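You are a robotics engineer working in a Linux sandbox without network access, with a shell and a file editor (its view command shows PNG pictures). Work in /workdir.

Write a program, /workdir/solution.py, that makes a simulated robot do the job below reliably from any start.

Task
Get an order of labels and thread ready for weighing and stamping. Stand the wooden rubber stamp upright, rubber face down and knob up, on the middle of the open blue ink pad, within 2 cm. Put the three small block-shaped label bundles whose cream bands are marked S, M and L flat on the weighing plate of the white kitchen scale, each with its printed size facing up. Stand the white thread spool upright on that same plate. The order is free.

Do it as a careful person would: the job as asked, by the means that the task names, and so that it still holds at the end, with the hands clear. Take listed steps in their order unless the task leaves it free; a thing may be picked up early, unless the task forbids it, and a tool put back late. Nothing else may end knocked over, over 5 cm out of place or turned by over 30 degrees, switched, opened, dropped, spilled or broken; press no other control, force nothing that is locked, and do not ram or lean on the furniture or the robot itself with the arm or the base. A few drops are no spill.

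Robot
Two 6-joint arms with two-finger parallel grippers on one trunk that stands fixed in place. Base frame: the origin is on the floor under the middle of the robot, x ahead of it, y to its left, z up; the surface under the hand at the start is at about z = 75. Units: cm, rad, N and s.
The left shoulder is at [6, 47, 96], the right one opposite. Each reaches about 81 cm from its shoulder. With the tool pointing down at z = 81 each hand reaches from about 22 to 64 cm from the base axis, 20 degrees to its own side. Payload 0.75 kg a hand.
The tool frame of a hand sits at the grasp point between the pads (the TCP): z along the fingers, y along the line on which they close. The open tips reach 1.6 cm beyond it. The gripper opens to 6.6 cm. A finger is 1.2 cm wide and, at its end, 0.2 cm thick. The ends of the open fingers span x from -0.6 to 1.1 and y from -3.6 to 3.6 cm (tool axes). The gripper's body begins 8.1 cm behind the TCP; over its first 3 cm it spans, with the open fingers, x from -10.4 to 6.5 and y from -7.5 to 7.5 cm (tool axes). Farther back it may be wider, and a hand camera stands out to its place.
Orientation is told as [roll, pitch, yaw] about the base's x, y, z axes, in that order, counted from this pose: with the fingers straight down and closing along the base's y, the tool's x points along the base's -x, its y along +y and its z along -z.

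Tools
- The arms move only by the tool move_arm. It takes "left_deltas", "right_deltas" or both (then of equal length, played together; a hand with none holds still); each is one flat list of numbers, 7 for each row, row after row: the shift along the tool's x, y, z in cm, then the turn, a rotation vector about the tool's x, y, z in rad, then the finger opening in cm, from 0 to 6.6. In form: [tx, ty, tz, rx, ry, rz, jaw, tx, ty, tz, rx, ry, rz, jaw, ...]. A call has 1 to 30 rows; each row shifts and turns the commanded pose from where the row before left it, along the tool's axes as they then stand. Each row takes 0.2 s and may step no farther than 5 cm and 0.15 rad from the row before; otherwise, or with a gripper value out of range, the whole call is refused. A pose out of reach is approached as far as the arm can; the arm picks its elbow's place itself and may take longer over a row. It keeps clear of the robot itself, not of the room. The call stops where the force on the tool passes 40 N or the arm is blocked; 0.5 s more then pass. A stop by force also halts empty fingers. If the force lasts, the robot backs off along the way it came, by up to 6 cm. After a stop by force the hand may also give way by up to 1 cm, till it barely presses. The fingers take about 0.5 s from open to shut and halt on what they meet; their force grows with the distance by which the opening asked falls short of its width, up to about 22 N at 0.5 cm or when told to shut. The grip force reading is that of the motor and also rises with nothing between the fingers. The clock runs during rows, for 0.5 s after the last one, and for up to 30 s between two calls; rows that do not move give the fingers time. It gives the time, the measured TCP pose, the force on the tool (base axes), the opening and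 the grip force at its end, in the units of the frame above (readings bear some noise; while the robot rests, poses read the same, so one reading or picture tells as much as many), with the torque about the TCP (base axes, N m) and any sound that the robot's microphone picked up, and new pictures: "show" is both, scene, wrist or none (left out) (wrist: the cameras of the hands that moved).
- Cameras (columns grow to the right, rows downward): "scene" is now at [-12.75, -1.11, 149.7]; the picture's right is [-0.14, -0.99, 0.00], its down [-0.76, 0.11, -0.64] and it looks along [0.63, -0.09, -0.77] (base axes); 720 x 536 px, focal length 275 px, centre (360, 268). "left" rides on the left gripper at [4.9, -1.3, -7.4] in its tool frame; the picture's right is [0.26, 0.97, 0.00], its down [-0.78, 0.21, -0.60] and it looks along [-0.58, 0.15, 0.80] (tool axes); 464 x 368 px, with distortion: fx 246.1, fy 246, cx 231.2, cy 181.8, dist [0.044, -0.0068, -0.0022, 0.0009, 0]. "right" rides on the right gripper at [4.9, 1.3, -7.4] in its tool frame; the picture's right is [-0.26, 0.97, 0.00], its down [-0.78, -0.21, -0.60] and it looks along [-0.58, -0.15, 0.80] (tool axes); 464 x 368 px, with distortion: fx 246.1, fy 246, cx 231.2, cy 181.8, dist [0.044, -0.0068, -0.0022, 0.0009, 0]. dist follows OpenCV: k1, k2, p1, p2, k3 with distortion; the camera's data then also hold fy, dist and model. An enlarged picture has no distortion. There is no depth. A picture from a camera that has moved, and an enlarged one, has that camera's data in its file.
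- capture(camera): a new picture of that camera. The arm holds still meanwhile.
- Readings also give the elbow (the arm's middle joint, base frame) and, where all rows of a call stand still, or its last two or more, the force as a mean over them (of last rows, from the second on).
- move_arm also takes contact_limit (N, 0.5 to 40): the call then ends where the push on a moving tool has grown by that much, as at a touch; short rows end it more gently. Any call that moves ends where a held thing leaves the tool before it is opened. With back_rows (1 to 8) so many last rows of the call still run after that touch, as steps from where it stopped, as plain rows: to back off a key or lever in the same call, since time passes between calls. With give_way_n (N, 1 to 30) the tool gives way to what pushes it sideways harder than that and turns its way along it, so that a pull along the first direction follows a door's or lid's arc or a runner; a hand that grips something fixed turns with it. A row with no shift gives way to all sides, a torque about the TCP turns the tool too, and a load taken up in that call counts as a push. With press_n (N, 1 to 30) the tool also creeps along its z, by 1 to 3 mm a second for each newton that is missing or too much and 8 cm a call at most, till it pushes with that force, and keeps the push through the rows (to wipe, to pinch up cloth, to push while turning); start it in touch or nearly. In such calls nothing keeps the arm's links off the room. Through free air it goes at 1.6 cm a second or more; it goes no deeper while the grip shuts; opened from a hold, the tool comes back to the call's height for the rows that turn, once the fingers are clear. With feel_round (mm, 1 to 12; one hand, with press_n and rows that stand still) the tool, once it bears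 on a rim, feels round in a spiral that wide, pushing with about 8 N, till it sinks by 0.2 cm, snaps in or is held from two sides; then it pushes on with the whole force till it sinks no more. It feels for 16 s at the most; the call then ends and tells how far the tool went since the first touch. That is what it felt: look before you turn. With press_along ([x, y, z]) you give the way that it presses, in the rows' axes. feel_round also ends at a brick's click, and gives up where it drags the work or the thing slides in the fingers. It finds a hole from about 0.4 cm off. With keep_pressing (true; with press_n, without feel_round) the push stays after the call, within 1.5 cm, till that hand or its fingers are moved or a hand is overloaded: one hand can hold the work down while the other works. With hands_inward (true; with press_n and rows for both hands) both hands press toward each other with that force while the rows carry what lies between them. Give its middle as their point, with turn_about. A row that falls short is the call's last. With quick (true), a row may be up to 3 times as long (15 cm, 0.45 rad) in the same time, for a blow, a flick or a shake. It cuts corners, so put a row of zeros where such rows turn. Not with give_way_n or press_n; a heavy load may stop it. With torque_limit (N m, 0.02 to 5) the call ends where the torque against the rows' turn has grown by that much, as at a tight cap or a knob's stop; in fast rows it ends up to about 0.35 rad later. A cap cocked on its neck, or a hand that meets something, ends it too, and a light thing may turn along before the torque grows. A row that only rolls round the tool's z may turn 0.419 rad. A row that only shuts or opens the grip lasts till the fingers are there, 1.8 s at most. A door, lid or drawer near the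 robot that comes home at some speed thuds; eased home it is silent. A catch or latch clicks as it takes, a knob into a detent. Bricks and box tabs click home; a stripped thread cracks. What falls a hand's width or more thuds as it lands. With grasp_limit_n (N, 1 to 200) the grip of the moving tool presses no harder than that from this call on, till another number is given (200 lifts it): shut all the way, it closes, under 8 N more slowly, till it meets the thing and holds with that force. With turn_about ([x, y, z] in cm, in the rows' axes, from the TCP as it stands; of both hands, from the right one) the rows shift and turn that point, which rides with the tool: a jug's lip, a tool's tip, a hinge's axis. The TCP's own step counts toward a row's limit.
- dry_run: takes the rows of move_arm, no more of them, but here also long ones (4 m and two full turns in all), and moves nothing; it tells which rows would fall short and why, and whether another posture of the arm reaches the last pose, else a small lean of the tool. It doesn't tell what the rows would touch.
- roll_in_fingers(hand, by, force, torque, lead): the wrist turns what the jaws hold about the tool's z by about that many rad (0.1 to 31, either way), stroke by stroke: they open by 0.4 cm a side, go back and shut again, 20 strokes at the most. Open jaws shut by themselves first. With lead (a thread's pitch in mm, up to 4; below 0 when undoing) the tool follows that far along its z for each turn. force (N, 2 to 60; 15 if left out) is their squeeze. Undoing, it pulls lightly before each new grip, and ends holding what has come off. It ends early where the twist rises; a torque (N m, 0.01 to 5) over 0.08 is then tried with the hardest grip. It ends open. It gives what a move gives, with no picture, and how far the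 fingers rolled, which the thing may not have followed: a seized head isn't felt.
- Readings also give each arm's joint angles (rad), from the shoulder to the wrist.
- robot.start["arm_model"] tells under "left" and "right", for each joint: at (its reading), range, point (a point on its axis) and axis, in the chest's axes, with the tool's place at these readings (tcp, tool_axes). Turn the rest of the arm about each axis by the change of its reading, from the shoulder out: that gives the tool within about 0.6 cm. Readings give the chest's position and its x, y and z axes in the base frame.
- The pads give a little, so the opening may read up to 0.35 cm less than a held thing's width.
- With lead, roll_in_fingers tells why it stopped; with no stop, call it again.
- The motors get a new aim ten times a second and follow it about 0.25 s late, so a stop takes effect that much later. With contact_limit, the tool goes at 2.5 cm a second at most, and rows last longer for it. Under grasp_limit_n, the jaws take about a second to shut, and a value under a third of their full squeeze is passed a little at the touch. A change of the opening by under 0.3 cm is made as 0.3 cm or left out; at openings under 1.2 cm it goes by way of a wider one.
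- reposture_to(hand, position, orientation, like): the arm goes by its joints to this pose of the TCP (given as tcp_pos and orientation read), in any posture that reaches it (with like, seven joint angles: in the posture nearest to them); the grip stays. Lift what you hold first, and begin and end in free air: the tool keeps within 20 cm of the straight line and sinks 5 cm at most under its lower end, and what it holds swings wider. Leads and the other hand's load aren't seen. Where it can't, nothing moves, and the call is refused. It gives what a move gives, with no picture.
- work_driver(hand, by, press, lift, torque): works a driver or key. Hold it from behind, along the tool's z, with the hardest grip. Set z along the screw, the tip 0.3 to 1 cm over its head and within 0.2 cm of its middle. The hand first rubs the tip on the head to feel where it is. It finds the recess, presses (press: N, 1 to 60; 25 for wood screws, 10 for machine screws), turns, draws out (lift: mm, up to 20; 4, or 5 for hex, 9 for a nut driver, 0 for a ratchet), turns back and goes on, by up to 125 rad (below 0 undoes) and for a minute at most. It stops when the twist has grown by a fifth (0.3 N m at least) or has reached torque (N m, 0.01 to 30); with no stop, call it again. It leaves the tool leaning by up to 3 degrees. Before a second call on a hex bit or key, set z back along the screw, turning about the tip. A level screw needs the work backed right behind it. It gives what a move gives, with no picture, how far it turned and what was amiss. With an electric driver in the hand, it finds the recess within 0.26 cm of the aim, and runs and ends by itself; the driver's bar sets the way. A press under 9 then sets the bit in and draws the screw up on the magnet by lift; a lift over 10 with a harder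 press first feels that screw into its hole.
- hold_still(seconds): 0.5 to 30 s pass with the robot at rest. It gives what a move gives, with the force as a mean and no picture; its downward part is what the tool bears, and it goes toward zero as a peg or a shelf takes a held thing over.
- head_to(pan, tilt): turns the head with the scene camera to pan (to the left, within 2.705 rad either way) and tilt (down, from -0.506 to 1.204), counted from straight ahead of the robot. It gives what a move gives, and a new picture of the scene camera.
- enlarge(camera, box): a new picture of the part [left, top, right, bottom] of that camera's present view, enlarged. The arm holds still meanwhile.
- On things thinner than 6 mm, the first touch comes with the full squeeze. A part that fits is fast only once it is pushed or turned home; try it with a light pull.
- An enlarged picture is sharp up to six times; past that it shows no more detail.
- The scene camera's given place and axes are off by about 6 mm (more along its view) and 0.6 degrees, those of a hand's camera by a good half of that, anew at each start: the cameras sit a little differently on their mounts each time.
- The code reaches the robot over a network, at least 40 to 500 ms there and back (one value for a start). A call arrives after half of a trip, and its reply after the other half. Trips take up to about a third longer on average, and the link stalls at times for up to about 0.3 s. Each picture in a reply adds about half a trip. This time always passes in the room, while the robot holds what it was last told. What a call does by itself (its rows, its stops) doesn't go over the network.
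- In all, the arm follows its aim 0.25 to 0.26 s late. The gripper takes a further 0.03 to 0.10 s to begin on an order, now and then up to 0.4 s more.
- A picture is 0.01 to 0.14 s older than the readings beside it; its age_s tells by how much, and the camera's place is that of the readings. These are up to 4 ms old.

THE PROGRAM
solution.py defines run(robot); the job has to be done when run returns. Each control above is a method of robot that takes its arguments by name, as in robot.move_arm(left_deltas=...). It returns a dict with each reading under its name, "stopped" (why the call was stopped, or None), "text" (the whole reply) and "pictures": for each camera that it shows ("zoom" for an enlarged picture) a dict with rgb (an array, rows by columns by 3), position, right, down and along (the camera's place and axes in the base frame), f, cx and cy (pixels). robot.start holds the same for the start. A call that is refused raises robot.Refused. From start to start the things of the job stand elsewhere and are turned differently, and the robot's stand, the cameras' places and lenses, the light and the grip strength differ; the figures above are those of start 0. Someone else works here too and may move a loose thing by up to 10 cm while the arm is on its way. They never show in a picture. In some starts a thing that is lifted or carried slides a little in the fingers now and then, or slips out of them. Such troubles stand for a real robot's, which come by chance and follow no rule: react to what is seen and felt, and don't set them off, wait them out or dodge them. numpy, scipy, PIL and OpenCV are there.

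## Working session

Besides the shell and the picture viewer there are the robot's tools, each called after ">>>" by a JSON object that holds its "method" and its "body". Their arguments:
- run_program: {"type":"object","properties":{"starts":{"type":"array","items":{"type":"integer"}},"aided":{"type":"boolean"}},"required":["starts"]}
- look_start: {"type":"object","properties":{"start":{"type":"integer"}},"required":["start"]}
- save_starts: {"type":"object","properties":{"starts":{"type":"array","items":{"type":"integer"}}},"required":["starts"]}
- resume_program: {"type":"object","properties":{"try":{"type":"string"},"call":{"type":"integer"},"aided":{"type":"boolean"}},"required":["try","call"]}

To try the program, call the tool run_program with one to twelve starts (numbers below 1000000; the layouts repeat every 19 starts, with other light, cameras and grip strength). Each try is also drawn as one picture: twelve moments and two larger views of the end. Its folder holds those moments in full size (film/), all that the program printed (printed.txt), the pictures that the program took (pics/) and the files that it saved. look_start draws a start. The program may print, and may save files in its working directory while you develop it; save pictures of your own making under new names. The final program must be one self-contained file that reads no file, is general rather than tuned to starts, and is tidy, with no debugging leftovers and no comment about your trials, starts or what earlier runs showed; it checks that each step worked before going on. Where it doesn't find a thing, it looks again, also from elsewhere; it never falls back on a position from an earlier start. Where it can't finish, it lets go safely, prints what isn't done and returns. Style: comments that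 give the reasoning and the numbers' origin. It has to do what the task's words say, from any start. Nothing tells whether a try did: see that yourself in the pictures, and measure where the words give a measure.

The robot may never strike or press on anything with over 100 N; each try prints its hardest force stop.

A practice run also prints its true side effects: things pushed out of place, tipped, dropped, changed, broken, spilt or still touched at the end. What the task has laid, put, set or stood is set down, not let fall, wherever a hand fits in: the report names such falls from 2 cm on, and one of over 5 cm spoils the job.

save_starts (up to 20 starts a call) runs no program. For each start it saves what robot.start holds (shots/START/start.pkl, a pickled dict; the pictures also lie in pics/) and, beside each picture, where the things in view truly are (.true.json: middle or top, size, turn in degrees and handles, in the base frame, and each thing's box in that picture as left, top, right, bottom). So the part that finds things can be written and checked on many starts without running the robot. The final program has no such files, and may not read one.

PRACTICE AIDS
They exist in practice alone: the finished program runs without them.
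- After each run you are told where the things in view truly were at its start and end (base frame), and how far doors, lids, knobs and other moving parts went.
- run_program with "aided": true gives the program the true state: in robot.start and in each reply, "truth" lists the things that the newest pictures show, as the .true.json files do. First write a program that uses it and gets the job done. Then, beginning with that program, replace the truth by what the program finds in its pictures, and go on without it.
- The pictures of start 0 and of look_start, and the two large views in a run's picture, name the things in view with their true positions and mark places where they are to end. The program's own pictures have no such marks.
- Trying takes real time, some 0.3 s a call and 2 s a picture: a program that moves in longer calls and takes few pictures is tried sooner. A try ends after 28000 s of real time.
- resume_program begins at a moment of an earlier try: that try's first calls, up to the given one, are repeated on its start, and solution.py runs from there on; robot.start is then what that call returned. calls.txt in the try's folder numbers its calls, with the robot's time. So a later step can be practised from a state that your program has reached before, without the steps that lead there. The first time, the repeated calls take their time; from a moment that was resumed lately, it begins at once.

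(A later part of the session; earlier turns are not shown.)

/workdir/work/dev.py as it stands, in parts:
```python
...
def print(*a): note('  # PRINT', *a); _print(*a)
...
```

```bash
cd /workdir && cat work/src/70_job.py work/dev.py work/rec.py work/ed.py work/build.sh
```

```text
# ---------------------------------------------------------------- the job

def area_corners(low=AREA[0, 1], high=AREA[1, 1]):
    return grid(AREA[:, 0], (low, high), (TABLE, TABLE + 8))


class Job:
    def __init__(self, robot):
        self.robot = robot
        self.arms = [Arm(robot, "left"), Arm(robot, "right")]
        self.table = Table()
        self.loads = [*self.table.bundles, self.table.stamp, self.table.spool]
        self.head = self.overview = None

    # ---- looking

    def views(self):
        """The table from ever more sides: through the head, then from above through the hands."""
        yield self.head, self.overview
        for low, high in ((-54, -10), (-22, 22), (10, 52)):
            yield self.head, self.head.close_up(area_corners(low, high))
        for arm in self.arms:
            self.calibrate(arm)
            for place in grid((28, 50), np.sign(arm.shoulder[1]) * np.array([2, 20, 38]), (TABLE,)):
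                pose = viewpoint(arm, place, 18)
                if pose is not None:
                    arm.go(pose)
                    yield arm, arm.look()
            self.park(arm)

    def survey(self):
        self.head = self.head or Head(self.robot)
        self.overview = self.head.close_up(area_corners())
        self.table.check(self.head, self.overview)
        try:
            for camera, view in self.views():
                self.table.search(camera, view)
                if not self.table.missing():
                    break
        finally:
            for arm in self.arms:
                self.park(arm)
        self.table.adopt_unread()

    def calibrate(self, arm):
        """Learn how the hand truly lies, some degrees off its readings, from a look at the scale."""
        scale = self.table.scale
        if arm.calibrated or not scale.seen:
            return
        pose = viewpoint(arm, apply(scale.pose, PLATE_MIDDLE - 2 * X), 14)
        if pose is None:
            raise Trouble(f"the {arm.name} hand cannot get a look at the scale")
        arm.jaw = 5.0                                  # both fingers are then well inside the picture
        arm.go(pose)
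        picture = arm.snapshot()
        arm.calibrate_mount(picture)
        view = arm.corrected(picture)
        _, found = view.locate(SCALE, scale.pose, 5, [2, 2, 1, 0.08, 0.08, 0.08])
        motion = found @ inverse(scale.pose)
        parts = [(thing.shape, motion @ thing.pose) for thing in self.table.things
                 if thing.seen and view.frames(thing.pose[:3, 3])]
        motion = view.refine(parts, view.eye, [1, 1, 1, 0.05, 0.05, 0.05], (9, 6, 4, 3, 2, 2)) @ motion
        # The readings are off by 6 degrees at most, the head camera by 2 cm.
        if (view.agreement(SCALE, motion @ scale.pose) < SURE or angle_between(motion, np.eye(4)) > 10 * DEG
                or np.linalg.norm((motion @ arm.pose - arm.pose)[:3, 3]) > 3.5):
            raise Trouble("the scale is not where it was")
        arm.correct(motion)
        arm.calibrated = True

    @staticmethod
    def sight(arm, view, thing):
        """Make sure that the thing is still there.  A small difference is the error of the hand's readings."""
        agreement, pose = view.locate(thing.shape, thing.pose, 2.5, [1, 1, 0.3, 0, 0, 0.2])
        if agreement < 0.8 * SURE or distance(pose, thing.pose) > 2.2 or not view.paint_fits(thing.shape, pose):
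            thing.seen = False
            raise Trouble(f"{thing.name} is not where it was")
        arm.offset = arm.offset + thing.pose[:3, 3] - pose[:3, 3]
        if not thing.shape.is_round(pose):
            thing.pose = pose_at(thing.pose[:3, 3], pose[:3, :3])

    # ---- deciding

    def support_for(self, thing):
        return self.table.pad if thing is self.table.stamp else self.table.scale

    def plate_margin(self, shape, pose):
        """How far the thing stays inside the weighing plate's edge."""
        points = apply(inverse(self.table.scale.pose) @ pose, shape.hull) - PLATE_MIDDLE
        return (PLATE_HALF - np.abs(points[:, :2])).min()

    def is_placed(self, thing):
        support = self.support_for(thing)
        if not (thing.seen and support.seen and thing.upright and abs(thing.floor - support.top) < 0.3):
            return False
        if thing is self.table.stamp:
            return distance(thing.pose, support.pose) < 1.3        # 2 cm, less the error of seeing it
        return self.plate_margin(thing.shape, thing.pose) > 0

    def obstacles(self, but):
        return Obstacles([thing for thing in self.table.things if thing is not but and thing.pose is not None])

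    def goals(self, thing, poses, efforts, floor, support):
        """Those of the poses at which the thing itself has room."""
        poses = np.array(poses).reshape(-1, 4, 4)
        efforts = efforts + self.obstacles(thing).crowding(apply(poses, thing.shape.hull), floor)
        return Goals(poses[efforts < np.inf], efforts[efforts < np.inf], floor, support)

    @staticmethod
    def uprights(thing, axes=np.eye(3)):
        return [(axes, 360)] + [(axes @ turn(math.pi * X), 360)] * (thing.shape is SPOOL)

    def destination(self, thing):
        support = self.support_for(thing)
        rests = self.uprights(thing, support.pose[:3, :3])
        if thing is self.table.stamp:
            # Turned by more than 23 degrees, the rubber would reach past the felt.
            poses = np.array(STAMP.poses(support.pose[:3, 3], support.top, rests, 10))
            efforts = 8 * np.maximum(np.abs(poses[:, :3, 0] @ support.pose[:3, 1]) - 0.25, 0)
            return self.goals(thing, poses, efforts, support.top, support)
        spots = apply(support.pose, PLATE_MIDDLE + grid(*[np.linspace(-4, 4, 5)] * 2, (0,)))
        poses = np.array([pose for spot in spots for pose in thing.shape.poses(spot, support.top, rests, 15)
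                          if self.plate_margin(thing.shape, pose) > 0.8])
        # Corners first, which leaves room for the rest.
        efforts = 0.7 * (5.7 - distance(poses, support.pose @ pose_at(PLATE_MIDDLE)))
        return self.goals(thing, poses, efforts, support.top, support)

    def parking(self, thing, rests, near):
        """Goals on bare table, the nearer to near the better."""
        spots = [spot for spot in grid(np.arange(25, 50, 4), np.arange(-40, 41, 4), (TABLE,))
                 if self.overview.is_plain(spot, thing.shape.radius + 1.5)]
        spots.sort(key=lambda spot: distance(pose_at(spot), near))
        poses = np.array([pose for spot in spots[:30] for pose in thing.shape.poses(spot, TABLE, rests, 15)])
        poses = poses.reshape(-1, 4, 4)
        return self.goals(thing, poses, 0.2 * distance(poses, near), TABLE, None)

    def stopovers(self, thing):
        """Where to put a thing that no hand can bring home in one go."""
        if thing.upright:
            # Hand it over: set it down where the other arm reaches it, before the robot's middle.
            yield self.parking(thing, self.uprights(thing), pose_at([26, -0.3 * thing.pose[1, 3], 0]))
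            return
        yield self.parking(thing, self.uprights(thing), thing.pose)
        if thing.shape is BUNDLE:          # print down: a wrist gives a quarter turn at a time
            yield self.parking(thing, [(turn(side * 90 * DEG * X), 360) for side in (1, -1)], thing.pose)

    def next_plan(self):
        waiting = [thing for thing in self.loads
                   if thing.seen and self.support_for(thing).seen and not self.is_placed(thing)]
        waiting.sort(key=lambda thing: len(thing.failed) // 3)
        for goal_sets in (lambda thing: [self.destination(thing)], self.stopovers):
            for thing in waiting:
                for goals in goal_sets(thing):
                    plan = plan_move(self.arms, thing, goals, self.obstacles(thing))
                    if plan:
                        return plan
        return None

    # ---- moving

    def park(self, arm):
        if distance(arm.pose, arm.rest) > 4:
            if arm.pose[2, 3] < HIGH - 1:
                arm.settle(shifted(arm.pose, (HIGH - arm.pose[2, 3]) * Z), pace=2.5, within=2.0)
            arm.go(arm.rest)

    def take(self, arm, thing, grasp):
        """Look from afar and from near, go down, shut; returns the grasp as it came out."""
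        arm.jaw = grasp.opening
        taken = inverse(thing.pose) @ grasp.tool
        arm.settle(overhead(standoff(grasp.tool, thing)), pace=4.0, within=1.2)
        self.sight(arm, arm.look(), thing)
        arm.settle(standoff(thing.pose @ taken, thing), within=0.4)
        self.sight(arm, arm.look(), thing)
        arm.settle(thing.pose @ taken, pace=1.0)
        thing.seen = False
        hold = inverse(arm.pose) @ thing.pose
        arm.set_jaw(0.0)
        if not arm.holds(grasp.width):
            self.let_go(arm, thing, grasp)
            raise Trouble(f"the fingers did not close properly on {thing.name}")
        # Shutting centres the thing between the fingers and squares it to them.
        arm.hold = shifted(grasp.hold, (hold - grasp.hold)[:3, 3] * [1, 0, 1])
        return grasp._replace(hold=arm.hold)

    def carry(self, arm, thing, grasp, goal):
        legs = route(arm, thing.shape, grasp, arm.pose, goal @ inverse(grasp.hold), self.obstacles(thing))
        if legs is None:
            raise Trouble(f"there is no way on for {thing.name}")
        for leg in legs:
            for _ in range(5):             # friction swallows the first 2 cm of a rise
                if arm.pose[2, 3] > leg[2, 3] - 0.4:
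                    break
                arm.go(shifted(arm.pose, (leg[2, 3] - arm.pose[2, 3]) * Z), pace=1.0)
            arm.go(leg, pace=1.2)
            thing.pose = arm.pose @ grasp.hold
            if not arm.holds(grasp.width):
                raise Trouble(f"{thing.name} has slipped")

    def has_moved(self, support, arm, thing):
        """Look past the arm at where its load is to go, and find that anew if someone has shifted it."""
        place = support.pose[:3, 3]
        view = self.head.close_up(place + (support.shape.radius + 10) * compass(8))
        arm.hide_in(view)
        view.hide(apply(thing.pose, thing.shape.hull))
        if support.is_still_in(view):
            return False
        agreement, pose = max(self.table.fits(view, support.shape, place, 12, 12), key=lambda fit: fit[0],
                              default=(0, None))
        if agreement < 0.8 * SURE:
            support.seen = False
            raise Trouble(f"{support.name} is not to be seen")
        support.pose = pose
        return True

    def lower(self, arm, tool):
        """Go down in small steps till the hand stops following: the thing then bears on its support."""
        arm.settle(shifted(tool, 1.0 * Z), pace=0.8, within=0.3)
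        stalls = 0
        for _ in range(10):
            before = arm.pose[2, 3]
            arm.go(pose_at([*tool[:2, 3], before - 0.4], tool[:3, :3]))
            stalls = stalls + 1 if before - arm.pose[2, 3] < 0.15 else 0
            if stalls >= (2 if arm.pose[2, 3] < tool[2, 3] + 0.5 else 4):
                arm.go(shifted(arm.pose, 0.4 * (stalls - 0.5) * Z))        # take the push off again
                return
        raise Trouble("the hand found nothing to set its load on")

    def let_go(self, arm, thing, grasp):
        thing.pose = arm.pose @ grasp.hold
        arm.set_jaw(grasp.opening)
        arm.hold = None
        arm.settle(standoff(arm.pose, thing), pace=1.0, within=1.0)

    def deliver(self, arm, thing, grasp, goal, support):
        for _ in range(3):
            self.carry(arm, thing, grasp, goal)
            if support is None or not self.has_moved(support, arm, thing):
                break
            _, goal = best_goal(arm, grasp, self.destination(thing), self.obstacles(thing))
            if goal is None:
                raise Trouble(f"{support.name} has moved out of reach")
        view = arm.look()
        if support:
            view.hide(apply(arm.pose @ grasp.hold, thing.shape.hull), grow=6)
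            pose = view.refine([(support.shape, support.pose)], goal[:3, 3], [0.5, 0.5, 0, 0, 0, 0],
                               (14, 9, 5, 3)) @ support.pose
            arm.offset = arm.offset + support.pose[:3, 3] - pose[:3, 3]
        self.lower(arm, goal @ inverse(grasp.hold))
        self.let_go(arm, thing, grasp)

    def move(self, plan):
        arm, thing = plan.arm, plan.thing
        self.calibrate(arm)
        grasp = self.take(arm, thing, plan.grasp)
        origin = arm.pose @ grasp.hold
        try:
            self.deliver(arm, thing, grasp, plan.goal, plan.support)
        except Trouble:
            if arm.hold is not None:
                arm.set_jaw(0.0)
                if arm.gap > 0.6:
                    self.deliver(arm, thing, grasp, origin, None)
                else:
                    arm.look()
                arm.hold = None
            raise

    def work(self):
        for arm in self.arms:
            self.park(arm)
        for _ in range(10):
            self.survey()
            plan = self.next_plan()
            if plan is None:
                break
            try:
                self.move(plan)
            except Trouble as trouble:
                print("trouble:", trouble)
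                plan.thing.failed.append(plan.grasp.tool)
            self.park(plan.arm)
        left = [thing.name for thing in self.loads if not self.is_placed(thing)]
        print("not done: " + ", ".join(left) if left else "done")


def run(robot):
    Job(robot).work()


# ================================================================ development logging
import pickle, sys, traceback, time
np.set_printoptions(precision=2, suppress=True, linewidth=200)
_LOG, _LINES = [], []
def note(*a): _LINES.append(' '.join(str(x) for x in a))
def _strip(r):
    d = {k: v for k, v in r.items() if k != 'pictures'}
    d['pictures'] = {c: {k: v for k, v in p.items() if k != 'rgb'} for c, p in r.get('pictures', {}).items()}
    return d
class Proxy:
    def __init__(s, robot):
        s._r = robot; s.start = robot.start; s.Refused = robot.Refused
        _LOG.append(('start', {}, _strip(robot.start)))
    def __getattr__(s, name):
        def call(**k):
            who = '<'.join(f.name for f in traceback.extract_stack()[-2:-6:-1] if f.name not in ('send', 'go', 'work', 'run', 'snapshot', 'enlarged'))
            r = getattr(s._r, name)(**k)
            _LOG.append((name, k, _strip(r)))
            n = len(_LOG) - 1
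            if name == 'move_arm':
                side = 'left' if 'left_deltas' in k else 'right'
                rows = np.reshape(k[side + '_deltas'], (-1, 7))
                note(n, '%.0fs' % r['time_s'], side[0], who, 'n%d' % len(rows), 'p', np.array(r[side + '_tcp_pos']), 'F', np.round(r[side + '_contact_force']),
                     'gap', r[side + '_finger_gap'], r[side + '_gripper_force'], r['stopped'] or '')
            else:
                note(n, name, k.get('camera', ''), who)
            return r
        return call
def _wrap(cls, name, after):
    f = cls.__dict__[name]
    static = isinstance(f, staticmethod)
    g = f.__func__ if static else f
    def w(*a, **k):
        r = g(*a, **k); after(r, *a, **k); return r
    setattr(cls, name, staticmethod(w) if static else w)
def _p(pose): return '%s yaw %.0f up %s' % (pose[:3, 3], math.degrees(math.atan2(pose[1, 0], pose[0, 0])), np.round(pose[2, :3], 1))
_NAMES = {BUNDLE: 'bundle', SPOOL: 'spool', STAMP: 'stamp', PAD: 'pad', SCALE: 'scale'}
_wrap(View, 'locate', lambda r, v, sh, pose, *a: note('  # locate', _NAMES[sh], '%.2f' % r[0], 'd', r[1][:3, 3] - pose[:3, 3], 'ang %.1f' % math.degrees(angle_between(r[1], pose))))
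_wrap(Table, 'fits', lambda r, t, v, sh, place, window, keep: keep > 4 and note('  # close', _NAMES[sh], ['%.2f %s' % (a, _p(p)) for a, p in sorted(r, key=lambda x: -x[0])[:1]]))
_wrap(Arm, 'correct', lambda r, a, m: note('  # calib', a.name, 'offset', a.offset, 'tilt', np.degrees(turn_vector(a.tilt)), 'mount', a.mount))
_wrap(Job, 'next_plan', lambda r, j: r and note('  # PLAN', r.thing.name, r.arm.name, 'e %.1f' % r.effort, 'lean %.0f' % math.degrees(math.acos(-r.grasp.tool[2, 2])), 'w', r.grasp.width, 'from', _p(r.thing.pose), 'to', _p(r.goal), r.support and r.support.name))
_wrap(Job, 'deliver', lambda r, *a: None)
_wrap(Job, 'survey', lambda r, j: note('  # SURVEY', 'missing', [t.name for t in j.table.missing()], 'cpu %.0f' % time.process_time()))
_JOB, _REC = [], []
_wrap(Job, '__init__', lambda r, j, robot: _JOB.append(j))
def _record(view, cam, *a):
    j = _JOB[-1]; arm = cam if isinstance(cam, Arm) else None
    _REC.append(dict(call=len(_LOG) - 1, who=[f.name for f in traceback.extract_stack()[-3:-9:-1]], view=view.pose.copy(), arm=arm and arm.name,
                     hand=arm and arm.pose, gap=arm and arm.gap, hold=arm and arm.hold, offset=arm and arm.offset, tilt=arm and arm.tilt, mount=arm and arm.mount,
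                     things={t.name: (t.pose, t.seen) for t in j.table.things}, plan=_PLAN[-1] if _PLAN else None))
_PLAN = []
_wrap(Job, 'next_plan', lambda r, j: r and _PLAN.append((r.thing.name, r.support and r.support.name)))
_wrap(Arm, 'corrected', _record)
_wrap(Head, 'close_up', _record)
_print = print
def print(*a): note('  # PRINT', *a); _print(*a)
_run = run
def run(robot):
    try:
        _run(Proxy(robot))
    except Exception:
        note(traceback.format_exc()); raise
    finally:
        open('log.txt', 'w').write('\n'.join(_LINES) + '\n')
        pickle.dump(_LOG, open('log.pkl', 'wb')); pickle.dump(_REC, open('rec.pkl', 'wb'))
import sys,os,pickle,json,glob,numpy as np,cv2
sys.path.insert(0,'/workdir/work')
import sol as S
np.set_printoptions(precision=2,suppress=True,linewidth=170)
SH={'the scale':S.SCALE,'the ink pad':S.PAD,'the stamp':S.STAMP,'the spool':S.SPOOL,'bundle S':S.BUNDLE,'bundle M':S.BUNDLE,'bundle L':S.BUNDLE}
TN={'label bundle':S.BUNDLE,'thread spool':S.SPOOL,'rubber stamp':S.STAMP,'ink pad':S.PAD,'kitchen scale':S.SCALE}
def rundir(r): return r if os.path.isdir(r) else sorted(glob.glob(f'/workdir/runs/{r}'))[-1]
def log(run):
    run=rundir(run);L=pickle.load(open(run+'/log.pkl','rb'))
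    files=sorted(f for f in glob.glob(run+'/pics/*.png') if not os.path.basename(f).startswith('000'))
    k=0
    for name,kw,r in L[1:]:
        for c,p in r['pictures'].items():
            assert files[k].endswith(c+'.png'),(files[k],c);p['file']=files[k];k+=1
    for c,p in L[0][2]['pictures'].items():p['file']=f'{run}/pics/000_{c}.png'
    return L
def pic(p):
    q=dict(p);q['rgb']=cv2.imread(p['file'])[...,::-1].copy();return q
class Replay:
    class Refused(Exception):pass
    def __init__(s,run):s.L=log(run);s.k=0;s.start=s.get()
    def get(s):
        r=dict(s.L[s.k][2]);r['pictures']={c:pic(p) for c,p in r['pictures'].items()};s.k+=1;return r
    def __getattr__(s,n):
        def f(**k):
            assert s.L[s.k][0]==n,(s.k,n,s.L[s.k][0]);return s.get()
        return f
def records(run):
    run=rundir(run);L=log(run);R=pickle.load(open(run+'/rec.pkl','rb'))
    for r in R:
        rep=L[r['call']][2];r['pic']=list(rep['pictures'].values())[0];r['truth']=rep.get('truth');r['run']=os.path.basename(run)
    return R
def view(r):
    v=S.View(pic(r['pic']));v.pose=r['view']
    if r['arm']:
        for side in(-1,1):v.hide(S.apply(r['hand'],S.finger_points(r['gap'],side,7)),grow=4)
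    return v
def draw(v,ps,k=1,col=(0,255,0),im=None,mask=False):
    if im is None:
        im=v.rgb.copy()
        if mask: im[v.clear==0]=im[v.clear==0]//2+np.array([0,0,50],np.uint8)
        im=cv2.resize(im,None,fx=k,fy=k,interpolation=cv2.INTER_CUBIC)
    for part in ps:
        try:_,px,_=v.outline([part])
        except Exception:continue
        for u in px:
            if np.abs(u).max()<5000: cv2.circle(im,tuple(np.rint((u+.5)*k-.5).astype(int).tolist()),1 if k>=1 else 0,col,-1)
    return im
def label(im,t):
    cv2.putText(im,t,(3,14),0,.45,(0,0,0),3);cv2.putText(im,t,(3,14),0,.45,(255,255,0),1);return im
def sheet(ims,cols=4,out='/workdir/work/a.png',k=1):
    h=max(i.shape[0] for i in ims);w=max(i.shape[1] for i in ims)
    W=np.zeros((h*((len(ims)+cols-1)//cols),w*cols,3),np.uint8)
    for n,i in enumerate(ims):W[h*(n//cols):h*(n//cols)+i.shape[0],w*(n%cols):w*(n%cols)+i.shape[1]]=i
    cv2.imwrite(out,cv2.resize(W,None,fx=k,fy=k,interpolation=cv2.INTER_AREA)[...,::-1])
def overlay(r,mask=True,k=1):
    v=view(r);ps=[(SH[n],p) for n,(p,s) in r['things'].items() if p is not None and not(r['hold'] is not None and n==r['plan'][0]) and v.local(p[:3,3])[2]>-10]
    im=draw(v,ps,k,mask=mask)
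    if r['hold'] is not None: draw(v,[(SH[r['plan'][0]],r['hand']@r['hold'])],k,(255,0,0),im)
    return label(im,'%s #%d %s'%(r['run'],r['call'],'<'.join(w for w in r['who'][:3] if w!='w')))
if __name__=='__main__':
    R=records(sys.argv[1]);want=[int(a) for a in sys.argv[2:]]
    sheet([overlay(r) for r in R if r['call'] in want],4 if len(want)>3 else len(want))
def sub(f,a,b):
    p='/workdir/work/'+(f if f.startswith('dev') else 'src/'+f);s=open(p).read();assert s.count(a)==1,(f,a[:60],s.count(a));open(p,'w').write(s.replace(a,b))
def between(f,a,b,new):
    p='/workdir/work/src/'+f;s=open(p).read();assert s.count(a)==1,(f,a,s.count(a));i=s.index(a);j=s.index(b,i+1) if b else len(s);open(p,'w').write(s[:i]+new+s[j:])
#!/bin/bash
# final: work/sol.py ; with a dev wrapper: solution.py
cd /workdir; cat work/src/*.py > work/sol.py
if [ -n "$1" ]; then cat work/sol.py "$@" > solution.py; fi
```

```bash
cd /workdir && ls runs && ls runs/007_start8 && grep -n "PLAN\|PRINT\|calib " runs/007_start8/log.txt | cut -c1-220
```

```text
002_start0
003_start0
003_start1
003_start13
003_start4
004_start8
005_start0
006_start0
007_start1
007_start2
007_start3
007_start4
007_start5
007_start6
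007_start7
007_start8
calls.txt
film
film.png
log.pkl
log.txt
pics
printed.txt
rec.pkl
solution.py
20:  # PLAN bundle S right e 1.0 lean 0 w 2.24 from [ 44.7  -29.09  75.68] yaw 154 up [-0. -0.  1.] to [ 39.33 -13.49  77.48] yaw 180 up [ 0. -0.  1.] the scale
24:  # calib right offset [ 0.41  0.94 -0.04] tilt [ 0.54 -0.1  -0.36] mount [-0.54 -0.38  0.05]
64:  # PLAN bundle M right e 4.6 lean 0 w 4.8 from [ 27.72 -28.51  75.68] yaw 169 up [-0. -0.  1.] to [ 45.33 -13.5   77.48] yaw 90 up [ 0. -0.  1.] the scale
103:  # PLAN bundle L right e 2.1 lean 6 w 2.24 from [ 28.4  -34.52  75.68] yaw 54 up [-0. -0.  1.] to [37.35 -5.48 77.48] yaw 90 up [ 0. -0.  1.] the scale
143:  # PLAN the stamp left e 0.0 lean 0 w 3.2 from [38.09 16.16 78.9 ] yaw -179 up [ 0. -0.  1.] to [36.3  29.62 79.85] yaw 170 up [-0. -0.  1.] the ink pad
147:  # calib left offset [0.76 0.6  0.24] tilt [-2.06  3.08  3.16] mount [-0.08  0.35  0.81]
184:  # PRINT trouble: the stamp has slipped
236:  # PLAN the spool left e 12.6 lean 30 w 2.5 from [25.19 21.07 77.15] yaw -0 up [0. 0. 1.] to [43.35 -5.5  78.95] yaw -120 up [ 0. -0.  1.] the scale
409:  # PRINT not done: the stamp, the spool
```

```bash
cd /workdir && for s in 2 4 6; do echo == $s; grep -n "lower\|let_go" runs/007_start$s/log.txt | cut -c1-150 | tail -32; done
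```

```text
== 2
128:104 132s r settle<lower n1 p [ 48.16 -14.1   80.26] F [5. 3. 5.] gap 1.92 15.3 
129:105 133s r settle<lower n1 p [ 47.75 -14.19  79.85] F [5. 5. 4.] gap 1.92 15.0 
130:106 134s r lower<deliver n1 p [ 47.68 -14.37  79.19] F [-4. -4.  4.] gap 1.92 14.8 
131:107 134s r lower<deliver n1 p [ 48.   -14.12  79.03] F [3. 1. 4.] gap 1.92 15.1 
132:108 135s r lower<deliver n1 p [ 47.88 -14.23  78.67] F [4. 4. 7.] gap 1.92 15.2 
133:109 136s r lower<deliver n1 p [ 47.89 -14.24  78.66] F [-0. -2.  8.] gap 1.92 15.6 
134:110 137s r lower<deliver n1 p [ 47.92 -14.22  78.58] F [11.  9. 14.] gap 1.92 15.1 
135:111 137s r lower<deliver n1 p [ 47.92 -14.22  78.58] F [6. 6. 7.] gap 1.92 14.8 
136:112 139s r set_jaw<let_go<deliver n2 p [ 47.9  -14.21  78.6 ] F [-4. -3. -1.] gap 4.8 0.1 
137:113 141s r settle<let_go n3 p [ 47.08 -14.86  78.61] F [ 0.  1. -6.] gap 4.8 0.0 
138:114 142s r settle<let_go n3 p [ 47.66 -14.44  80.61] F [-2. -2. -9.] gap 4.8 0.0 
168:137 172s l settle<lower n2 p [47.16  8.92 83.27] F [-12.  10.   3.] gap 2.88 14.0 
169:138 173s l lower<deliver n1 p [47.26  8.87 82.93] F [-12.  10.   3.] gap 2.88 14.0 
170:139 174s l lower<deliver n1 p [47.49  8.7  82.86] F [ 2. -3.  5.] gap 2.88 14.2 
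171:140 174s l lower<deliver n1 p [47.43  8.85 82.44] F [ 5. -4.  5.] gap 2.88 14.6 
172:141 175s l lower<deliver n1 p [47.44  8.92 82.41] F [ 14. -10.   9.] gap 2.85 14.7 
173:142 176s l lower<deliver n1 p [47.23  8.99 82.41] F [-2.  3.  9.] gap 2.85 14.1 
174:143 177s l lower<deliver n1 p [47.16  9.03 82.39] F [-0.  1.  4.] gap 2.85 13.5 
175:144 178s l set_jaw<let_go<deliver n2 p [47.11  9.06 82.4 ] F [-4.  4. -1.] gap 6.57 0.1 
176:145 180s l settle<let_go n5 p [45.95  9.84 84.77] F [ 12. -12.  -5.] gap 6.57 0.1 
177:146 181s l settle<let_go n3 p [46.49 10.02 86.89] F [ 8. -9. -6.] gap 6.57 0.0 
208:172 217s r settle<lower n1 p [49.92 -6.21 80.88] F [-13. -13.   4.] gap 2.17 13.5 
209:173 218s r settle<lower n1 p [49.96 -5.92 80.54] F [-16. -15.   3.] gap 2.17 13.7 
210:174 219s r lower<deliver n1 p [50.01 -5.77 80.29] F [-10. -11.   3.] gap 2.17 13.4 
211:175 219s r lower<deliver n1 p [49.98 -5.83 79.86] F [-12. -12.   2.] gap 2.17 14.1 
212:176 220s r lower<deliver n1 p [50.03 -5.79 79.62] F [-11. -11.   4.] gap 2.17 13.1 
213:177 221s r lower<deliver n1 p [50.08 -5.42 79.61] F [6. 5. 5.] gap 2.17 14.1 
214:178 222s r lower<deliver n1 p [50.15 -5.51 79.54] F [15. 16.  7.] gap 2.17 14.8 
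215:179 222s r lower<deliver n1 p [50.08 -5.62 79.56] F [10. 11.  3.] gap 2.17 13.5 
216:180 224s r set_jaw<let_go<deliver n2 p [50.03 -5.64 79.57] F [-2. -2. -1.] gap 6.17 0.2 
217:181 226s r settle<let_go n5 p [48.46 -7.27 82.15] F [16. 16. -5.] gap 6.17 0.0 
218:182 227s r settle<let_go n3 p [48.75 -7.01 84.05] F [ 9.  9. -6.] gap 6.17 0.2 
== 4
166:137 186s r settle<lower n1 p [53.07 -3.62 79.36] F [-17. -19.   5.] gap 4.23 14.9 
167:138 187s r settle<lower n1 p [53.49 -3.61 79.37] F [-18. -22.   3.] gap 4.23 14.6 
168:139 187s r lower<deliver n1 p [53.62 -3.62 79.3 ] F [5. 6. 4.] gap 4.23 14.4 
169:140 188s r lower<deliver n1 p [53.49 -3.82 78.7 ] F [10. 14.  4.] gap 4.26 14.8 
170:141 189s r lower<deliver n1 p [53.54 -3.8  78.68] F [ 7. 10.  5.] gap 4.26 14.4 
171:142 190s r lower<deliver n1 p [53.57 -3.79 78.69] F [-4. -5.  9.] gap 4.23 14.7 
172:143 191s r lower<deliver n1 p [53.57 -3.8  78.7 ] F [-6. -6.  3.] gap 4.26 15.0 
173:144 193s r set_jaw<let_go<deliver n2 p [53.59 -3.82 78.7 ] F [11. 13. -1.] gap 6.6 0.0 
174:145 194s r settle<let_go n3 p [51.93 -4.55 78.66] F [18. 19. -9.] gap 6.6 0.1 
175:146 195s r settle<let_go n3 p [52.03 -3.85 81.38] F [19. 21. -7.] gap 6.6 0.1 
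211:175 238s l settle<lower n2 p [48.82 38.3  83.77] F [-6.  1.  6.] gap 2.91 15.7 
212:176 239s l settle<lower n1 p [48.95 38.08 83.67] F [ 4. -1.  6.] gap 2.91 15.0 
213:177 240s l settle<lower n1 p [48.59 38.17 83.31] F [ 6. -2.  5.] gap 2.91 16.0 
214:178 241s l lower<deliver n1 p [48.62 38.15 83.2 ] F [ 4. -1.  6.] gap 2.91 15.5 
215:179 242s l lower<deliver n1 p [48.54 38.15 82.66] F [-1.  1.  5.] gap 2.91 15.7 
216:180 242s l lower<deliver n1 p [48.69 38.17 82.52] F [-5. -1. 10.] gap 2.91 15.6 
217:181 243s l lower<deliver n1 p [48.87 38.16 82.49] F [ 3. -2. 14.] gap 2.88 14.9 
218:182 244s l lower<deliver n1 p [48.87 38.17 82.48] F [ 2. -2.  7.] gap 2.88 15.4 
219:183 246s l set_jaw<let_go<deliver n2 p [48.84 38.18 82.5 ] F [ 4. -2.  1.] gap 6.57 0.0 
220:184 248s l settle<let_go n5 p [47.87 38.48 84.89] F [ -2.   1. -10.] gap 6.57 0.0 
221:185 249s l settle<let_go n3 p [48.67 38.21 87.01] F [ -2.   1. -10.] gap 6.57 0.0 
253:212 284s l settle<lower n2 p [52.4   3.67 81.09] F [ 6. -6.  4.] gap 2.25 14.3 
254:213 285s l settle<lower n1 p [52.52  4.04 80.81] F [ 6. -7.  4.] gap 2.25 14.4 
255:214 286s l lower<deliver n1 p [52.68  4.19 80.77] F [ 1. -0.  6.] gap 2.25 14.7 
256:215 286s l lower<deliver n1 p [52.41  4.01 80.27] F [-9.  7.  3.] gap 2.25 14.3 
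257:216 287s l lower<deliver n1 p [52.37  3.83 80.04] F [ 3. -4.  5.] gap 2.25 14.4 
258:217 288s l lower<deliver n1 p [52.43  3.89 79.9 ] F [-2.  1.  8.] gap 2.25 14.4 
259:218 289s l lower<deliver n1 p [52.52  3.91 79.89] F [-3.  1. 10.] gap 2.25 14.4 
260:219 290s l lower<deliver n1 p [52.53  3.91 79.89] F [-2. -0.  5.] gap 2.25 14.0 
261:220 292s l set_jaw<let_go<deliver n2 p [52.49  3.88 79.89] F [ 5. -4.  0.] gap 6.24 0.0 
262:221 293s l settle<let_go n6 p [50.8   5.82 81.83] F [ 19. -17.  -6.] gap 6.24 0.0 
263:222 295s l settle<let_go n3 p [50.82  5.74 84.55] F [ 20. -19.  -4.] gap 6.24 0.1 
== 6
139:116 157s r settle<lower n2 p [41.04  2.94 79.18] F [ 8. 10. -6.] gap 1.93 14.8 
140:117 158s r settle<lower n2 p [41.13  2.9  79.33] F [14. 17. -8.] gap 1.93 14.7 
141:118 159s r settle<lower n1 p [41.35  2.96 80.13] F [20. 24. -5.] gap 1.93 14.7 
142:119 160s r lower<deliver n1 p [41.39  3.01 80.17] F [17. 19. -4.] gap 1.93 14.6 
143:120 161s r lower<deliver n1 p [41.41  3.02 80.1 ] F [ 2. -1. -4.] gap 1.93 15.1 
144:121 162s r lower<deliver n1 p [41.19  3.15 80.17] F [-11. -14.  -1.] gap 1.93 15.1 
145:122 163s r lower<deliver n1 p [41.19  3.18 80.2 ] F [-12. -16.   2.] gap 1.93 14.6 
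146:123 164s r lower<deliver n1 p [40.96  2.96 80.2 ] F [ -7. -10.  -5.] gap 1.93 14.2 
147:124 166s r set_jaw<let_go<deliver n2 p [40.95  2.96 80.22] F [3. 3. 0.] gap 4.82 0.0 
148:125 167s r settle<let_go n3 p [40.85  2.28 82.73] F [18. 22. -6.] gap 4.82 0.1 
178:148 202s l settle<lower n1 p [35.52 25.07 83.91] F [ 9. -7. -1.] gap 2.82 13.8 
179:149 203s l settle<lower n1 p [35.51 25.08 83.89] F [-5.  4.  2.] gap 2.82 14.2 
180:150 204s l settle<lower n1 p [35.41 25.15 83.43] F [-11.   6.   0.] gap 2.82 14.1 
181:151 204s l lower<deliver n1 p [35.45 25.23 83.08] F [-11.   6.   4.] gap 2.82 14.0 
182:152 205s l lower<deliver n1 p [35.56 25.22 82.7 ] F [-10.   8.   3.] gap 2.82 13.4 
183:153 206s l lower<deliver n1 p [35.98 24.93 82.6 ] F [ 3. -1.  6.] gap 2.82 13.9 
184:154 207s l lower<deliver n1 p [35.8  24.98 82.47] F [ 6. -3. 10.] gap 2.82 13.9 
185:155 208s l lower<deliver n1 p [35.53 25.1  82.45] F [ 3. -0.  1.] gap 2.82 13.4 
186:156 209s l set_jaw<let_go<deliver n2 p [35.45 25.1  82.45] F [0. 1. 2.] gap 6.6 0.0 
187:157 211s l settle<let_go n5 p [34.78 25.49 85.75] F [ -1.   1. -10.] gap 6.6 0.0 
188:158 212s l settle<let_go n2 p [35.41 25.05 86.92] F [ -0.  -1. -10.] gap 6.6 0.1 
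217:182 243s l settle<lower n1 p [45.73  4.78 80.43] F [-8. 10.  2.] gap 2.16 16.7 
218:183 244s l lower<deliver n1 p [45.74  4.73 80.18] F [-10.  12.   4.] gap 2.16 16.5 
219:184 244s l lower<deliver n1 p [45.9   4.43 80.1 ] F [ 3. -5.  6.] gap 2.16 16.7 
220:185 245s l lower<deliver n1 p [45.85  4.68 79.72] F [ 3. -4.  5.] gap 2.16 16.5 
221:186 246s l lower<deliver n1 p [45.74  4.82 79.57] F [-14.  16.   4.] gap 2.16 16.2 
222:187 247s l lower<deliver n1 p [45.85  4.75 79.56] F [-14.  16.   8.] gap 2.16 16.3 
223:188 248s l lower<deliver n1 p [45.89  4.7  79.56] F [-4.  4. 13.] gap 2.16 16.4 
224:189 249s l lower<deliver n1 p [45.9   4.7  79.56] F [ 3. -3.  8.] gap 2.16 16.6 
225:190 250s l set_jaw<let_go<deliver n2 p [45.61  4.81 79.05] F [-6.  7.  2.] gap 6.16 0.0 
226:191 252s l settle<let_go n6 p [44.    5.74 82.04] F [ 15. -16.  -6.] gap 6.16 0.0 
227:192 253s l settle<let_go n3 p [43.84  5.26 84.21] F [ 9. -9. -7.] gap 6.16 0.1 
```

```bash
cd /workdir && sed -n 143,190p runs/007_start8/log.txt | cut -c1-170; cat runs/007_start8/printed.txt | cut -c1-200 | head -20
```

```text
  # PLAN the stamp left e 0.0 lean 0 w 3.2 from [38.09 16.16 78.9 ] yaw -179 up [ 0. -0.  1.] to [36.3  29.62 79.85] yaw 170 up [-0. -0.  1.] the ink pad
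118 186s l calibrate<move n18 p [34.6   0.17 87.88] F [-10.  17.  -1.] gap 5.02 0.0 
119 187s l calibrate<move n1 p [34.62  0.07 87.9 ] F [-9. 17. -1.] gap 5.02 0.1 
  # locate scale 0.90 d [-0.67 -0.32 -0.3 ] ang 4.1
  # calib left offset [0.76 0.6  0.24] tilt [-2.06  3.08  3.16] mount [-0.08  0.35  0.81]
120 190s l settle<take n5 p [37.66 14.85 91.54] F [ 12. -12.  -2.] gap 6.61 0.1 
121 191s l settle<take n1 p [37.74 15.52 92.64] F [ 12. -12.  -3.] gap 6.61 0.1 
122 192s l look<take n1 p [37.72 15.57 92.65] F [ 11. -12.  -3.] gap 6.61 0.1 
  # locate stamp 0.64 d [-0.09  0.03  0.02] ang 1.6
123 194s l settle<take n5 p [37.93 15.43 87.26] F [ 2. -1.  6.] gap 6.61 0.0 
124 195s l settle<take n2 p [37.59 15.56 85.65] F [-1.  2.  6.] gap 6.61 0.1 
125 196s l look<take n1 p [37.6  15.57 85.56] F [-3.  3.  4.] gap 6.61 0.0 
  # locate stamp 0.63 d [ 0.11 -0.06  0.13] ang 0.3
126 198s l settle<take n5 p [37.57 15.17 81.43] F [ 2. -2.  5.] gap 6.61 0.0 
127 201s l set_jaw<take<move n2 p [37.46 15.12 81.22] F [-1.  1.  5.] gap 2.89 15.4 
128 202s l carry<deliver n2 p [36.91 15.77 81.34] F [-2.  2. -9.] gap 2.85 14.8 
129 204s l carry<deliver n2 p [36.86 15.75 83.16] F [ -2.   1. -10.] gap 2.85 15.3 
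130 205s l carry<deliver n3 p [37.21 18.05 83.47] F [ 11. -12.  -5.] gap 2.85 14.7 
131 206s l carry<deliver n1 p [37.21 18.1  83.9 ] F [  6.  -8. -10.] gap 2.85 15.2 
132 208s l carry<deliver n4 p [36.67 21.81 84.27] F [ 12. -12.  -4.] gap 2.85 15.0 
133 210s l carry<deliver n3 p [36.3  25.24 84.15] F [ 11. -10.  -4.] gap 2.85 14.9 
134 211s l carry<deliver n3 p [35.91 28.73 84.2 ] F [12. -9. -4.] gap 2.85 15.4 
135 enlarge scene close_up<w<has_moved
136 213s l look<deliver n1 p [35.9  28.81 84.22] F [11. -8. -4.] gap 2.85 15.4 
137 214s l settle<lower n2 p [36.08 28.66 84.1 ] F [ 6. -4.  2.] gap 2.85 15.0 
138 215s l settle<lower n1 p [35.93 28.65 83.69] F [ 2. -1.  6.] gap 2.85 15.1 
139 216s l settle<lower n1 p [35.74 28.68 83.22] F [-6.  3.  2.] gap 2.85 14.8 
140 218s l lower<deliver n1 p [35.71 28.71 82.86] F [-3.  1.  5.] gap 2.85 14.9 
141 219s l lower<deliver n1 p [35.76 28.67 82.5 ] F [-4.  2.  4.] gap 2.85 15.0 
142 220s l lower<deliver n1 p [36.03 28.5  82.4 ] F [ 0. -1. 11.] gap 2.85 15.2 
143 221s l lower<deliver n1 p [36.07 28.6  82.24] F [ 3. -2. 13.] gap 2.81 13.5 
144 222s l lower<deliver n1 p [35.98 28.65 81.96] F [-2.  3. 12.] gap 2.77 11.9 
145 223s l lower<deliver n1 p [35.94 28.67 81.63] F [-1.  3. 15.] gap 2.66 12.1 
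146 224s l lower<deliver n1 p [35.95 28.65 81.54] F [ 0.  2. 20.] gap 2.66 15.8 
147 226s l lower<deliver n1 p [35.92 28.62 80.98] F [ 6. -3. 14.] gap 2.58 13.0 
148 227s l lower<deliver n1 p [35.73 28.67 80.46] F [ 7. -1. 13.] gap 2.36 12.1 
149 228s l lower<deliver n1 p [35.71 28.69 79.9 ] F [ 7. -2. 13.] gap 2.09 14.6 
150 230s l set_jaw<move n2 p [35.69 28.69 79.88] F [ 7. -1. 12.] gap 2.05 15.0 
151 231s l carry<deliver n5 p [34.59 29.26 82.29] F [ -2.   0. -10.] gap 2.05 14.0 
152 233s l carry<deliver n2 p [34.57 29.27 84.  ] F [ -1.  -1. -12.] gap 2.05 13.9 
153 234s l carry<deliver n4 p [36.44 25.22 85.32] F [-8.  8.  2.] gap 2.05 13.9 
  # PRINT trouble: the stamp has slipped
154 236s l settle<park n2 p [36.32 25.27 88.51] F [ -0.   1. -10.] gap 2.05 13.9 
155 238s l park n9 p [ 27.28  46.12 100.45] F [11. -1.  1.] gap 2.05 13.6 
156 enlarge scene close_up<w<survey
157 enlarge scene close_up<w<inspect
  # close stamp []
158 enlarge scene close_up<w<views
trouble: the stamp has slipped
not done: the stamp, the spool
```

```bash
cd /workdir && sed -n 137,142p runs/007_start8/calls.txt | cut -c1-200; cat > solution.py <<'EOF'
import numpy as np
from scipy.spatial.transform import Rotation
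DOWN = np.diag([-1.0, 1.0, -1.0])
def run(robot):
    s='left'
    def show(t,r): print(t, '%.1f'%r['time_s'], r[s+'_tcp_pos'], r[s+'_contact_force'], r[s+'_finger_gap'], r[s+'_gripper_force'], r['stopped'])
    r=robot.start; show('start',r)
    def down(r): return (Rotation.from_euler('xyz',r[s+'_orientation']).as_matrix()@DOWN).T@[0,0,-1]
    for n in (1,1,2,3):
        r=robot.move_arm(left_deltas=[0,0,0,0,0,0,0]*2, press_n=n, press_along=[float(v) for v in down(r)]); show('press %d'%n,r)
        print([l for l in r['text'].splitlines() if not l.startswith(('left_','right_','chest','head','time'))])
    r=robot.move_arm(left_deltas=[0,0,0,0,0,0,0]*2); show('still',r)
    r=robot.move_arm(left_deltas=[0,0,0,0,0,0,6.6]*2); show('open',r)
EOF
```

```text
137 214.3 s move_arm
138 215.4 s move_arm
139 216.4 s move_arm
140 217.5 s move_arm
141 218.6 s move_arm
142 219.7 s move_arm
```

>>> {"method": "resume_program", "body": {"try": "007_start8", "call": 136, "aided": true}}

```text
start 8: the program ran to its end; ended at 221 s after 6 calls; force stops 0; side effects: none; picture: runs/008_start8/film.png
truly, at the start (base frame, cm): rubber stamp middle [37.3, 15.6, 78.9], turned 0.0 degrees; ink pad middle [35.5, 29.0, 75.6], turned 160.0 degrees; label bundle middle [44.2, -29.6, 75.7], turned 155.0 degrees; kitchen scale pan top [40.8, -10.0, 76.8], turned -90.0 degrees; label bundle middle [27.2, -29.1, 75.7], turned -11.0 degrees; label bundle middle [27.9, -35.1, 75.7], turned -126.0 degrees; thread spool middle [24.5, 20.5, 77.1], turned 163.0 degrees; kitchen scale tare button middle [30.4, -15.5, 76.9], slid to -0.0 (shut 0.0, open 0.2); kitchen scale middle [39.0, -10.0, 75.9], turned -90.0 degrees; size label middle [53.1, -22.5, 74.9], turned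 26.0 degrees; size label middle [53.7, -19.5, 74.9], turned 19.0 degrees; size label middle [53.6, -25.4, 74.9], turned 21.0 degrees; size label middle [53.1, -28.5, 74.9], turned -16.0 degrees; size label middle [53.2, -31.5, 74.9], turned 0.0 degrees; size label middle [57.6, -22.4, 74.9], turned -32.0 degrees; size label middle [58.0, -19.5, 74.9], turned -20.0 degrees
truly, at the end (base frame, cm): rubber stamp middle [36.2, 28.9, 80.0], turned -4.0 degrees; ink pad middle [35.5, 29.0, 75.6], turned 160.0 degrees; label bundle middle [38.9, -14.2, 77.5], turned -180.0 degrees; kitchen scale pan top [40.8, -10.0, 76.8], turned -90.0 degrees; label bundle middle [44.9, -14.0, 77.5], turned -91.0 degrees; label bundle middle [37.0, -5.7, 77.5], turned -90.0 degrees; thread spool middle [24.5, 20.5, 77.1], turned 163.0 degrees; pen middle [58.7, 33.0, 75.3], turned 14.0 degrees; notebook middle [58.5, 22.3, 75.4], turned -158.0 degrees; marker middle [60.6, 29.5, 75.9], turned -70.0 degrees; ledger middle [62.7, 23.4, 74.7], turned -90.0 degrees; marker cap middle [66.0, 31.4, 75.9], turned -70.0 degrees; plastic mailer middle [64.8, 18.7, 75.3], its own corners [[60.1, 28.6, 76.1], [58.4, 9.8, 75.0], [69.4, 8.8, 75.0], [71.0, 27.7, 75.0]], 100% lying open; S and M label tub middle [66.2, 41.5, 79.0], turned -93.0 degrees; kitchen scale tare button middle [30.4, -15.5, 76.9], slid to -0.0 (shut 0.0, open 0.2); kitchen scale middle [39.0, -10.0, 75.9], turned -90.0 degrees
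truly, parts that move: kitchen scale tare button slides from 0 (shut) to 2 (open) mm: -0 at the start, -0 to -0 on the way, -0 at the end
start 212.9 [35.9, 28.8, 84.22] [10.5, -7.6, -5.2] 2.85 15.1 None
press 1 214.3 [35.92, 28.79, 84.23] [9.0, -8.0, -2.9] 2.85 15.5 None
["left joints allow a turn about the tool's z of: [2.793, -3.142]"]
press 1 215.6 [35.95, 28.78, 84.23] [7.7, -7.0, -3.2] 2.85 14.2 None
["left joints allow a turn about the tool's z of: [2.793, -3.142]"]
press 2 216.9 [36.04, 28.75, 84.2] [8.9, -7.1, -1.1] 2.85 15.3 None
["left joints allow a turn about the tool's z of: [2.793, -3.142]"]
press 3 218.2 [36.06, 28.75, 84.11] [7.2, -5.4, -0.6] 2.85 14.9 None
["left joints allow a turn about the tool's z of: [2.793, -3.142]"]
still 219.5 [36.04, 28.77, 84.1] [5.1, -5.7, 0.1] 2.85 14.7 None
open 221.1 [36.05, 28.8, 84.09] [2.3, -1.8, -1.5] 6.57 0.0 None
```

```bash
cd /workdir && cat > solution.py <<'EOF'
import numpy as np
from scipy.spatial.transform import Rotation
DOWN = np.diag([-1.0, 1.0, -1.0])
def run(robot):
    s='left'
    def show(t,r): print(t, '%.1f'%r['time_s'], r[s+'_tcp_pos'], r[s+'_contact_force'], r[s+'_finger_gap'], r[s+'_gripper_force'], r['stopped'])
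    r=robot.start; show('start',r)
    def down(r): return (Rotation.from_euler('xyz',r[s+'_orientation']).as_matrix()@DOWN).T@[0,0,-1]
    for n in (2,2,2,2,2,2,2,2,2,2):
        r=robot.move_arm(left_deltas=[0,0,0,0,0,0,0]*10, press_n=n, press_along=[float(v) for v in down(r)]); show('press %d'%n,r)
    print(r['text'])
    r=robot.move_arm(left_deltas=[0,0,0,0,0,0,0]*2); show('still',r)
    r=robot.move_arm(left_deltas=[0,0,0,0,0,0,6.6]*2); show('open',r)
EOF
```

```text
(no output)
```

>>> {"method": "resume_program", "body": {"try": "007_start8", "call": 136}}

```text
start 8: the program ran to its end; ended at 244 s after 12 calls; force stops 0; side effects: none; picture: runs/009_start8/film.png
truly, at the start (base frame, cm): rubber stamp middle [37.3, 15.6, 78.9], turned 0.0 degrees; ink pad middle [35.5, 29.0, 75.6], turned 160.0 degrees; label bundle middle [44.2, -29.6, 75.7], turned 155.0 degrees; kitchen scale pan top [40.8, -10.0, 76.8], turned -90.0 degrees; label bundle middle [27.2, -29.1, 75.7], turned -11.0 degrees; label bundle middle [27.9, -35.1, 75.7], turned -126.0 degrees; thread spool middle [24.5, 20.5, 77.1], turned 163.0 degrees; kitchen scale tare button middle [30.4, -15.5, 76.9], slid to -0.0 (shut 0.0, open 0.2); kitchen scale middle [39.0, -10.0, 75.9], turned -90.0 degrees; size label middle [53.1, -22.5, 74.9], turned 26.0 degrees; size label middle [53.7, -19.5, 74.9], turned 19.0 degrees; size label middle [53.6, -25.4, 74.9], turned 21.0 degrees; size label middle [53.1, -28.5, 74.9], turned -16.0 degrees; size label middle [53.2, -31.5, 74.9], turned 0.0 degrees; size label middle [57.6, -22.4, 74.9], turned -32.0 degrees; size label middle [58.0, -19.5, 74.9], turned -20.0 degrees
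truly, at the end (base frame, cm): rubber stamp middle [36.2, 28.8, 80.0], turned -10.0 degrees; ink pad middle [35.5, 29.0, 75.6], turned 160.0 degrees; label bundle middle [38.9, -14.2, 77.5], turned -180.0 degrees; kitchen scale pan top [40.8, -10.0, 76.8], turned -90.0 degrees; label bundle middle [44.9, -14.0, 77.5], turned -91.0 degrees; label bundle middle [37.0, -5.7, 77.5], turned -90.0 degrees; thread spool middle [24.5, 20.5, 77.1], turned 163.0 degrees; pen middle [58.7, 33.0, 75.3], turned 14.0 degrees; notebook middle [58.5, 22.3, 75.4], turned -158.0 degrees; marker middle [60.6, 29.5, 75.9], turned -70.0 degrees; ledger middle [62.7, 23.4, 74.7], turned -90.0 degrees; marker cap middle [66.0, 31.4, 75.9], turned -70.0 degrees; plastic mailer middle [64.8, 18.7, 75.3], its own corners [[60.1, 28.6, 76.1], [58.4, 9.8, 75.0], [69.4, 8.8, 75.0], [71.0, 27.7, 75.0]], 100% lying open; S and M label tub middle [66.2, 41.5, 79.0], turned -93.0 degrees; kitchen scale middle [39.0, -10.0, 75.9], turned -90.0 degrees; kitchen scale tare button middle [30.4, -15.5, 76.9], slid to -0.0 (shut 0.0, open 0.2)
truly, parts that move: kitchen scale tare button slides from 0 (shut) to 2 (open) mm: -0 at the start, -0 to -0 on the way, -0 at the end
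start 212.9 [35.9, 28.8, 84.22] [10.5, -7.6, -5.2] 2.85 15.1 None
press 2 215.9 [36.17, 28.7, 84.12] [5.3, -4.5, 3.3] 2.85 15.5 None
press 2 218.7 [36.32, 28.59, 83.69] [1.6, -2.1, 5.7] 2.85 15.3 None
press 2 221.6 [36.32, 28.61, 82.8] [3.4, -2.6, 6.3] 2.85 14.8 None
press 2 224.5 [36.35, 28.62, 82.54] [-1.3, -0.4, 8.9] 2.85 15.2 None
press 2 227.3 [36.36, 28.62, 82.52] [-0.7, 0.1, 5.2] 2.85 15.1 None
press 2 230.2 [36.38, 28.62, 82.5] [-1.0, -1.2, 10.0] 2.85 15.1 None
press 2 233.0 [36.39, 28.59, 82.47] [-2.3, 1.6, 5.3] 2.85 14.5 None
press 2 235.8 [36.41, 28.59, 82.45] [-2.8, 2.0, 7.7] 2.85 14.8 None
press 2 238.7 [36.41, 28.6, 82.44] [-1.9, 0.4, 7.5] 2.85 14.7 None
press 2 241.5 [36.42, 28.6, 82.42] [-1.8, 1.4, 7.3] 2.85 14.6 None
time_s: 241.5
left_tcp_pos: [36.42, 28.6, 82.42]
left_orientation: [0.068, -0.054, -0.761]
left_contact_force: [-1.8, 1.4, 7.3]
left_mean force: [-1.49, 0.85, 7.44]
left_torque: [-0.02, 0.1, 0.03]
left_finger_gap: 2.85
left_gripper_force: 14.6
left_joint angles: [0.576, 0.248, 0.0, 2.114, -0.087, 0.717, -0.119]
left_elbow: [17.01, 39.91, 123.6]
right_tcp_pos: [27.71, -47.76, 100.23]
right_orientation: [0.042, -0.018, 0.013]
right_contact_force: [0.9, -0.8, 0.7]
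right_mean force: [1.93, -0.45, -0.34]
right_torque: [0.02, -0.05, 0.01]
right_finger_gap: 4.83
right_gripper_force: 0.0
right_joint angles: [-0.075, -0.464, 0.0, 2.213, 0.045, 1.379, -0.099]
right_elbow: [-2.1, -46.41, 125.51]
left joints allow a turn about the tool's z of: [2.967, -3.142]
chest position: [0.0, -0.0, 96.02]
chest axes: [[1.0, 0.0, 0.0], [0.0, 1.0, 0.0001], [0.0, -0.0001, 1.0]]
head pan, tilt: [0.0, 0.949]
still 242.8 [36.41, 28.62, 82.41] [-0.6, 1.8, 7.3] 2.85 14.7 None
open 244.2 [36.35, 28.68, 82.21] [2.8, -1.8, 6.3] 6.61 0.2 None
```

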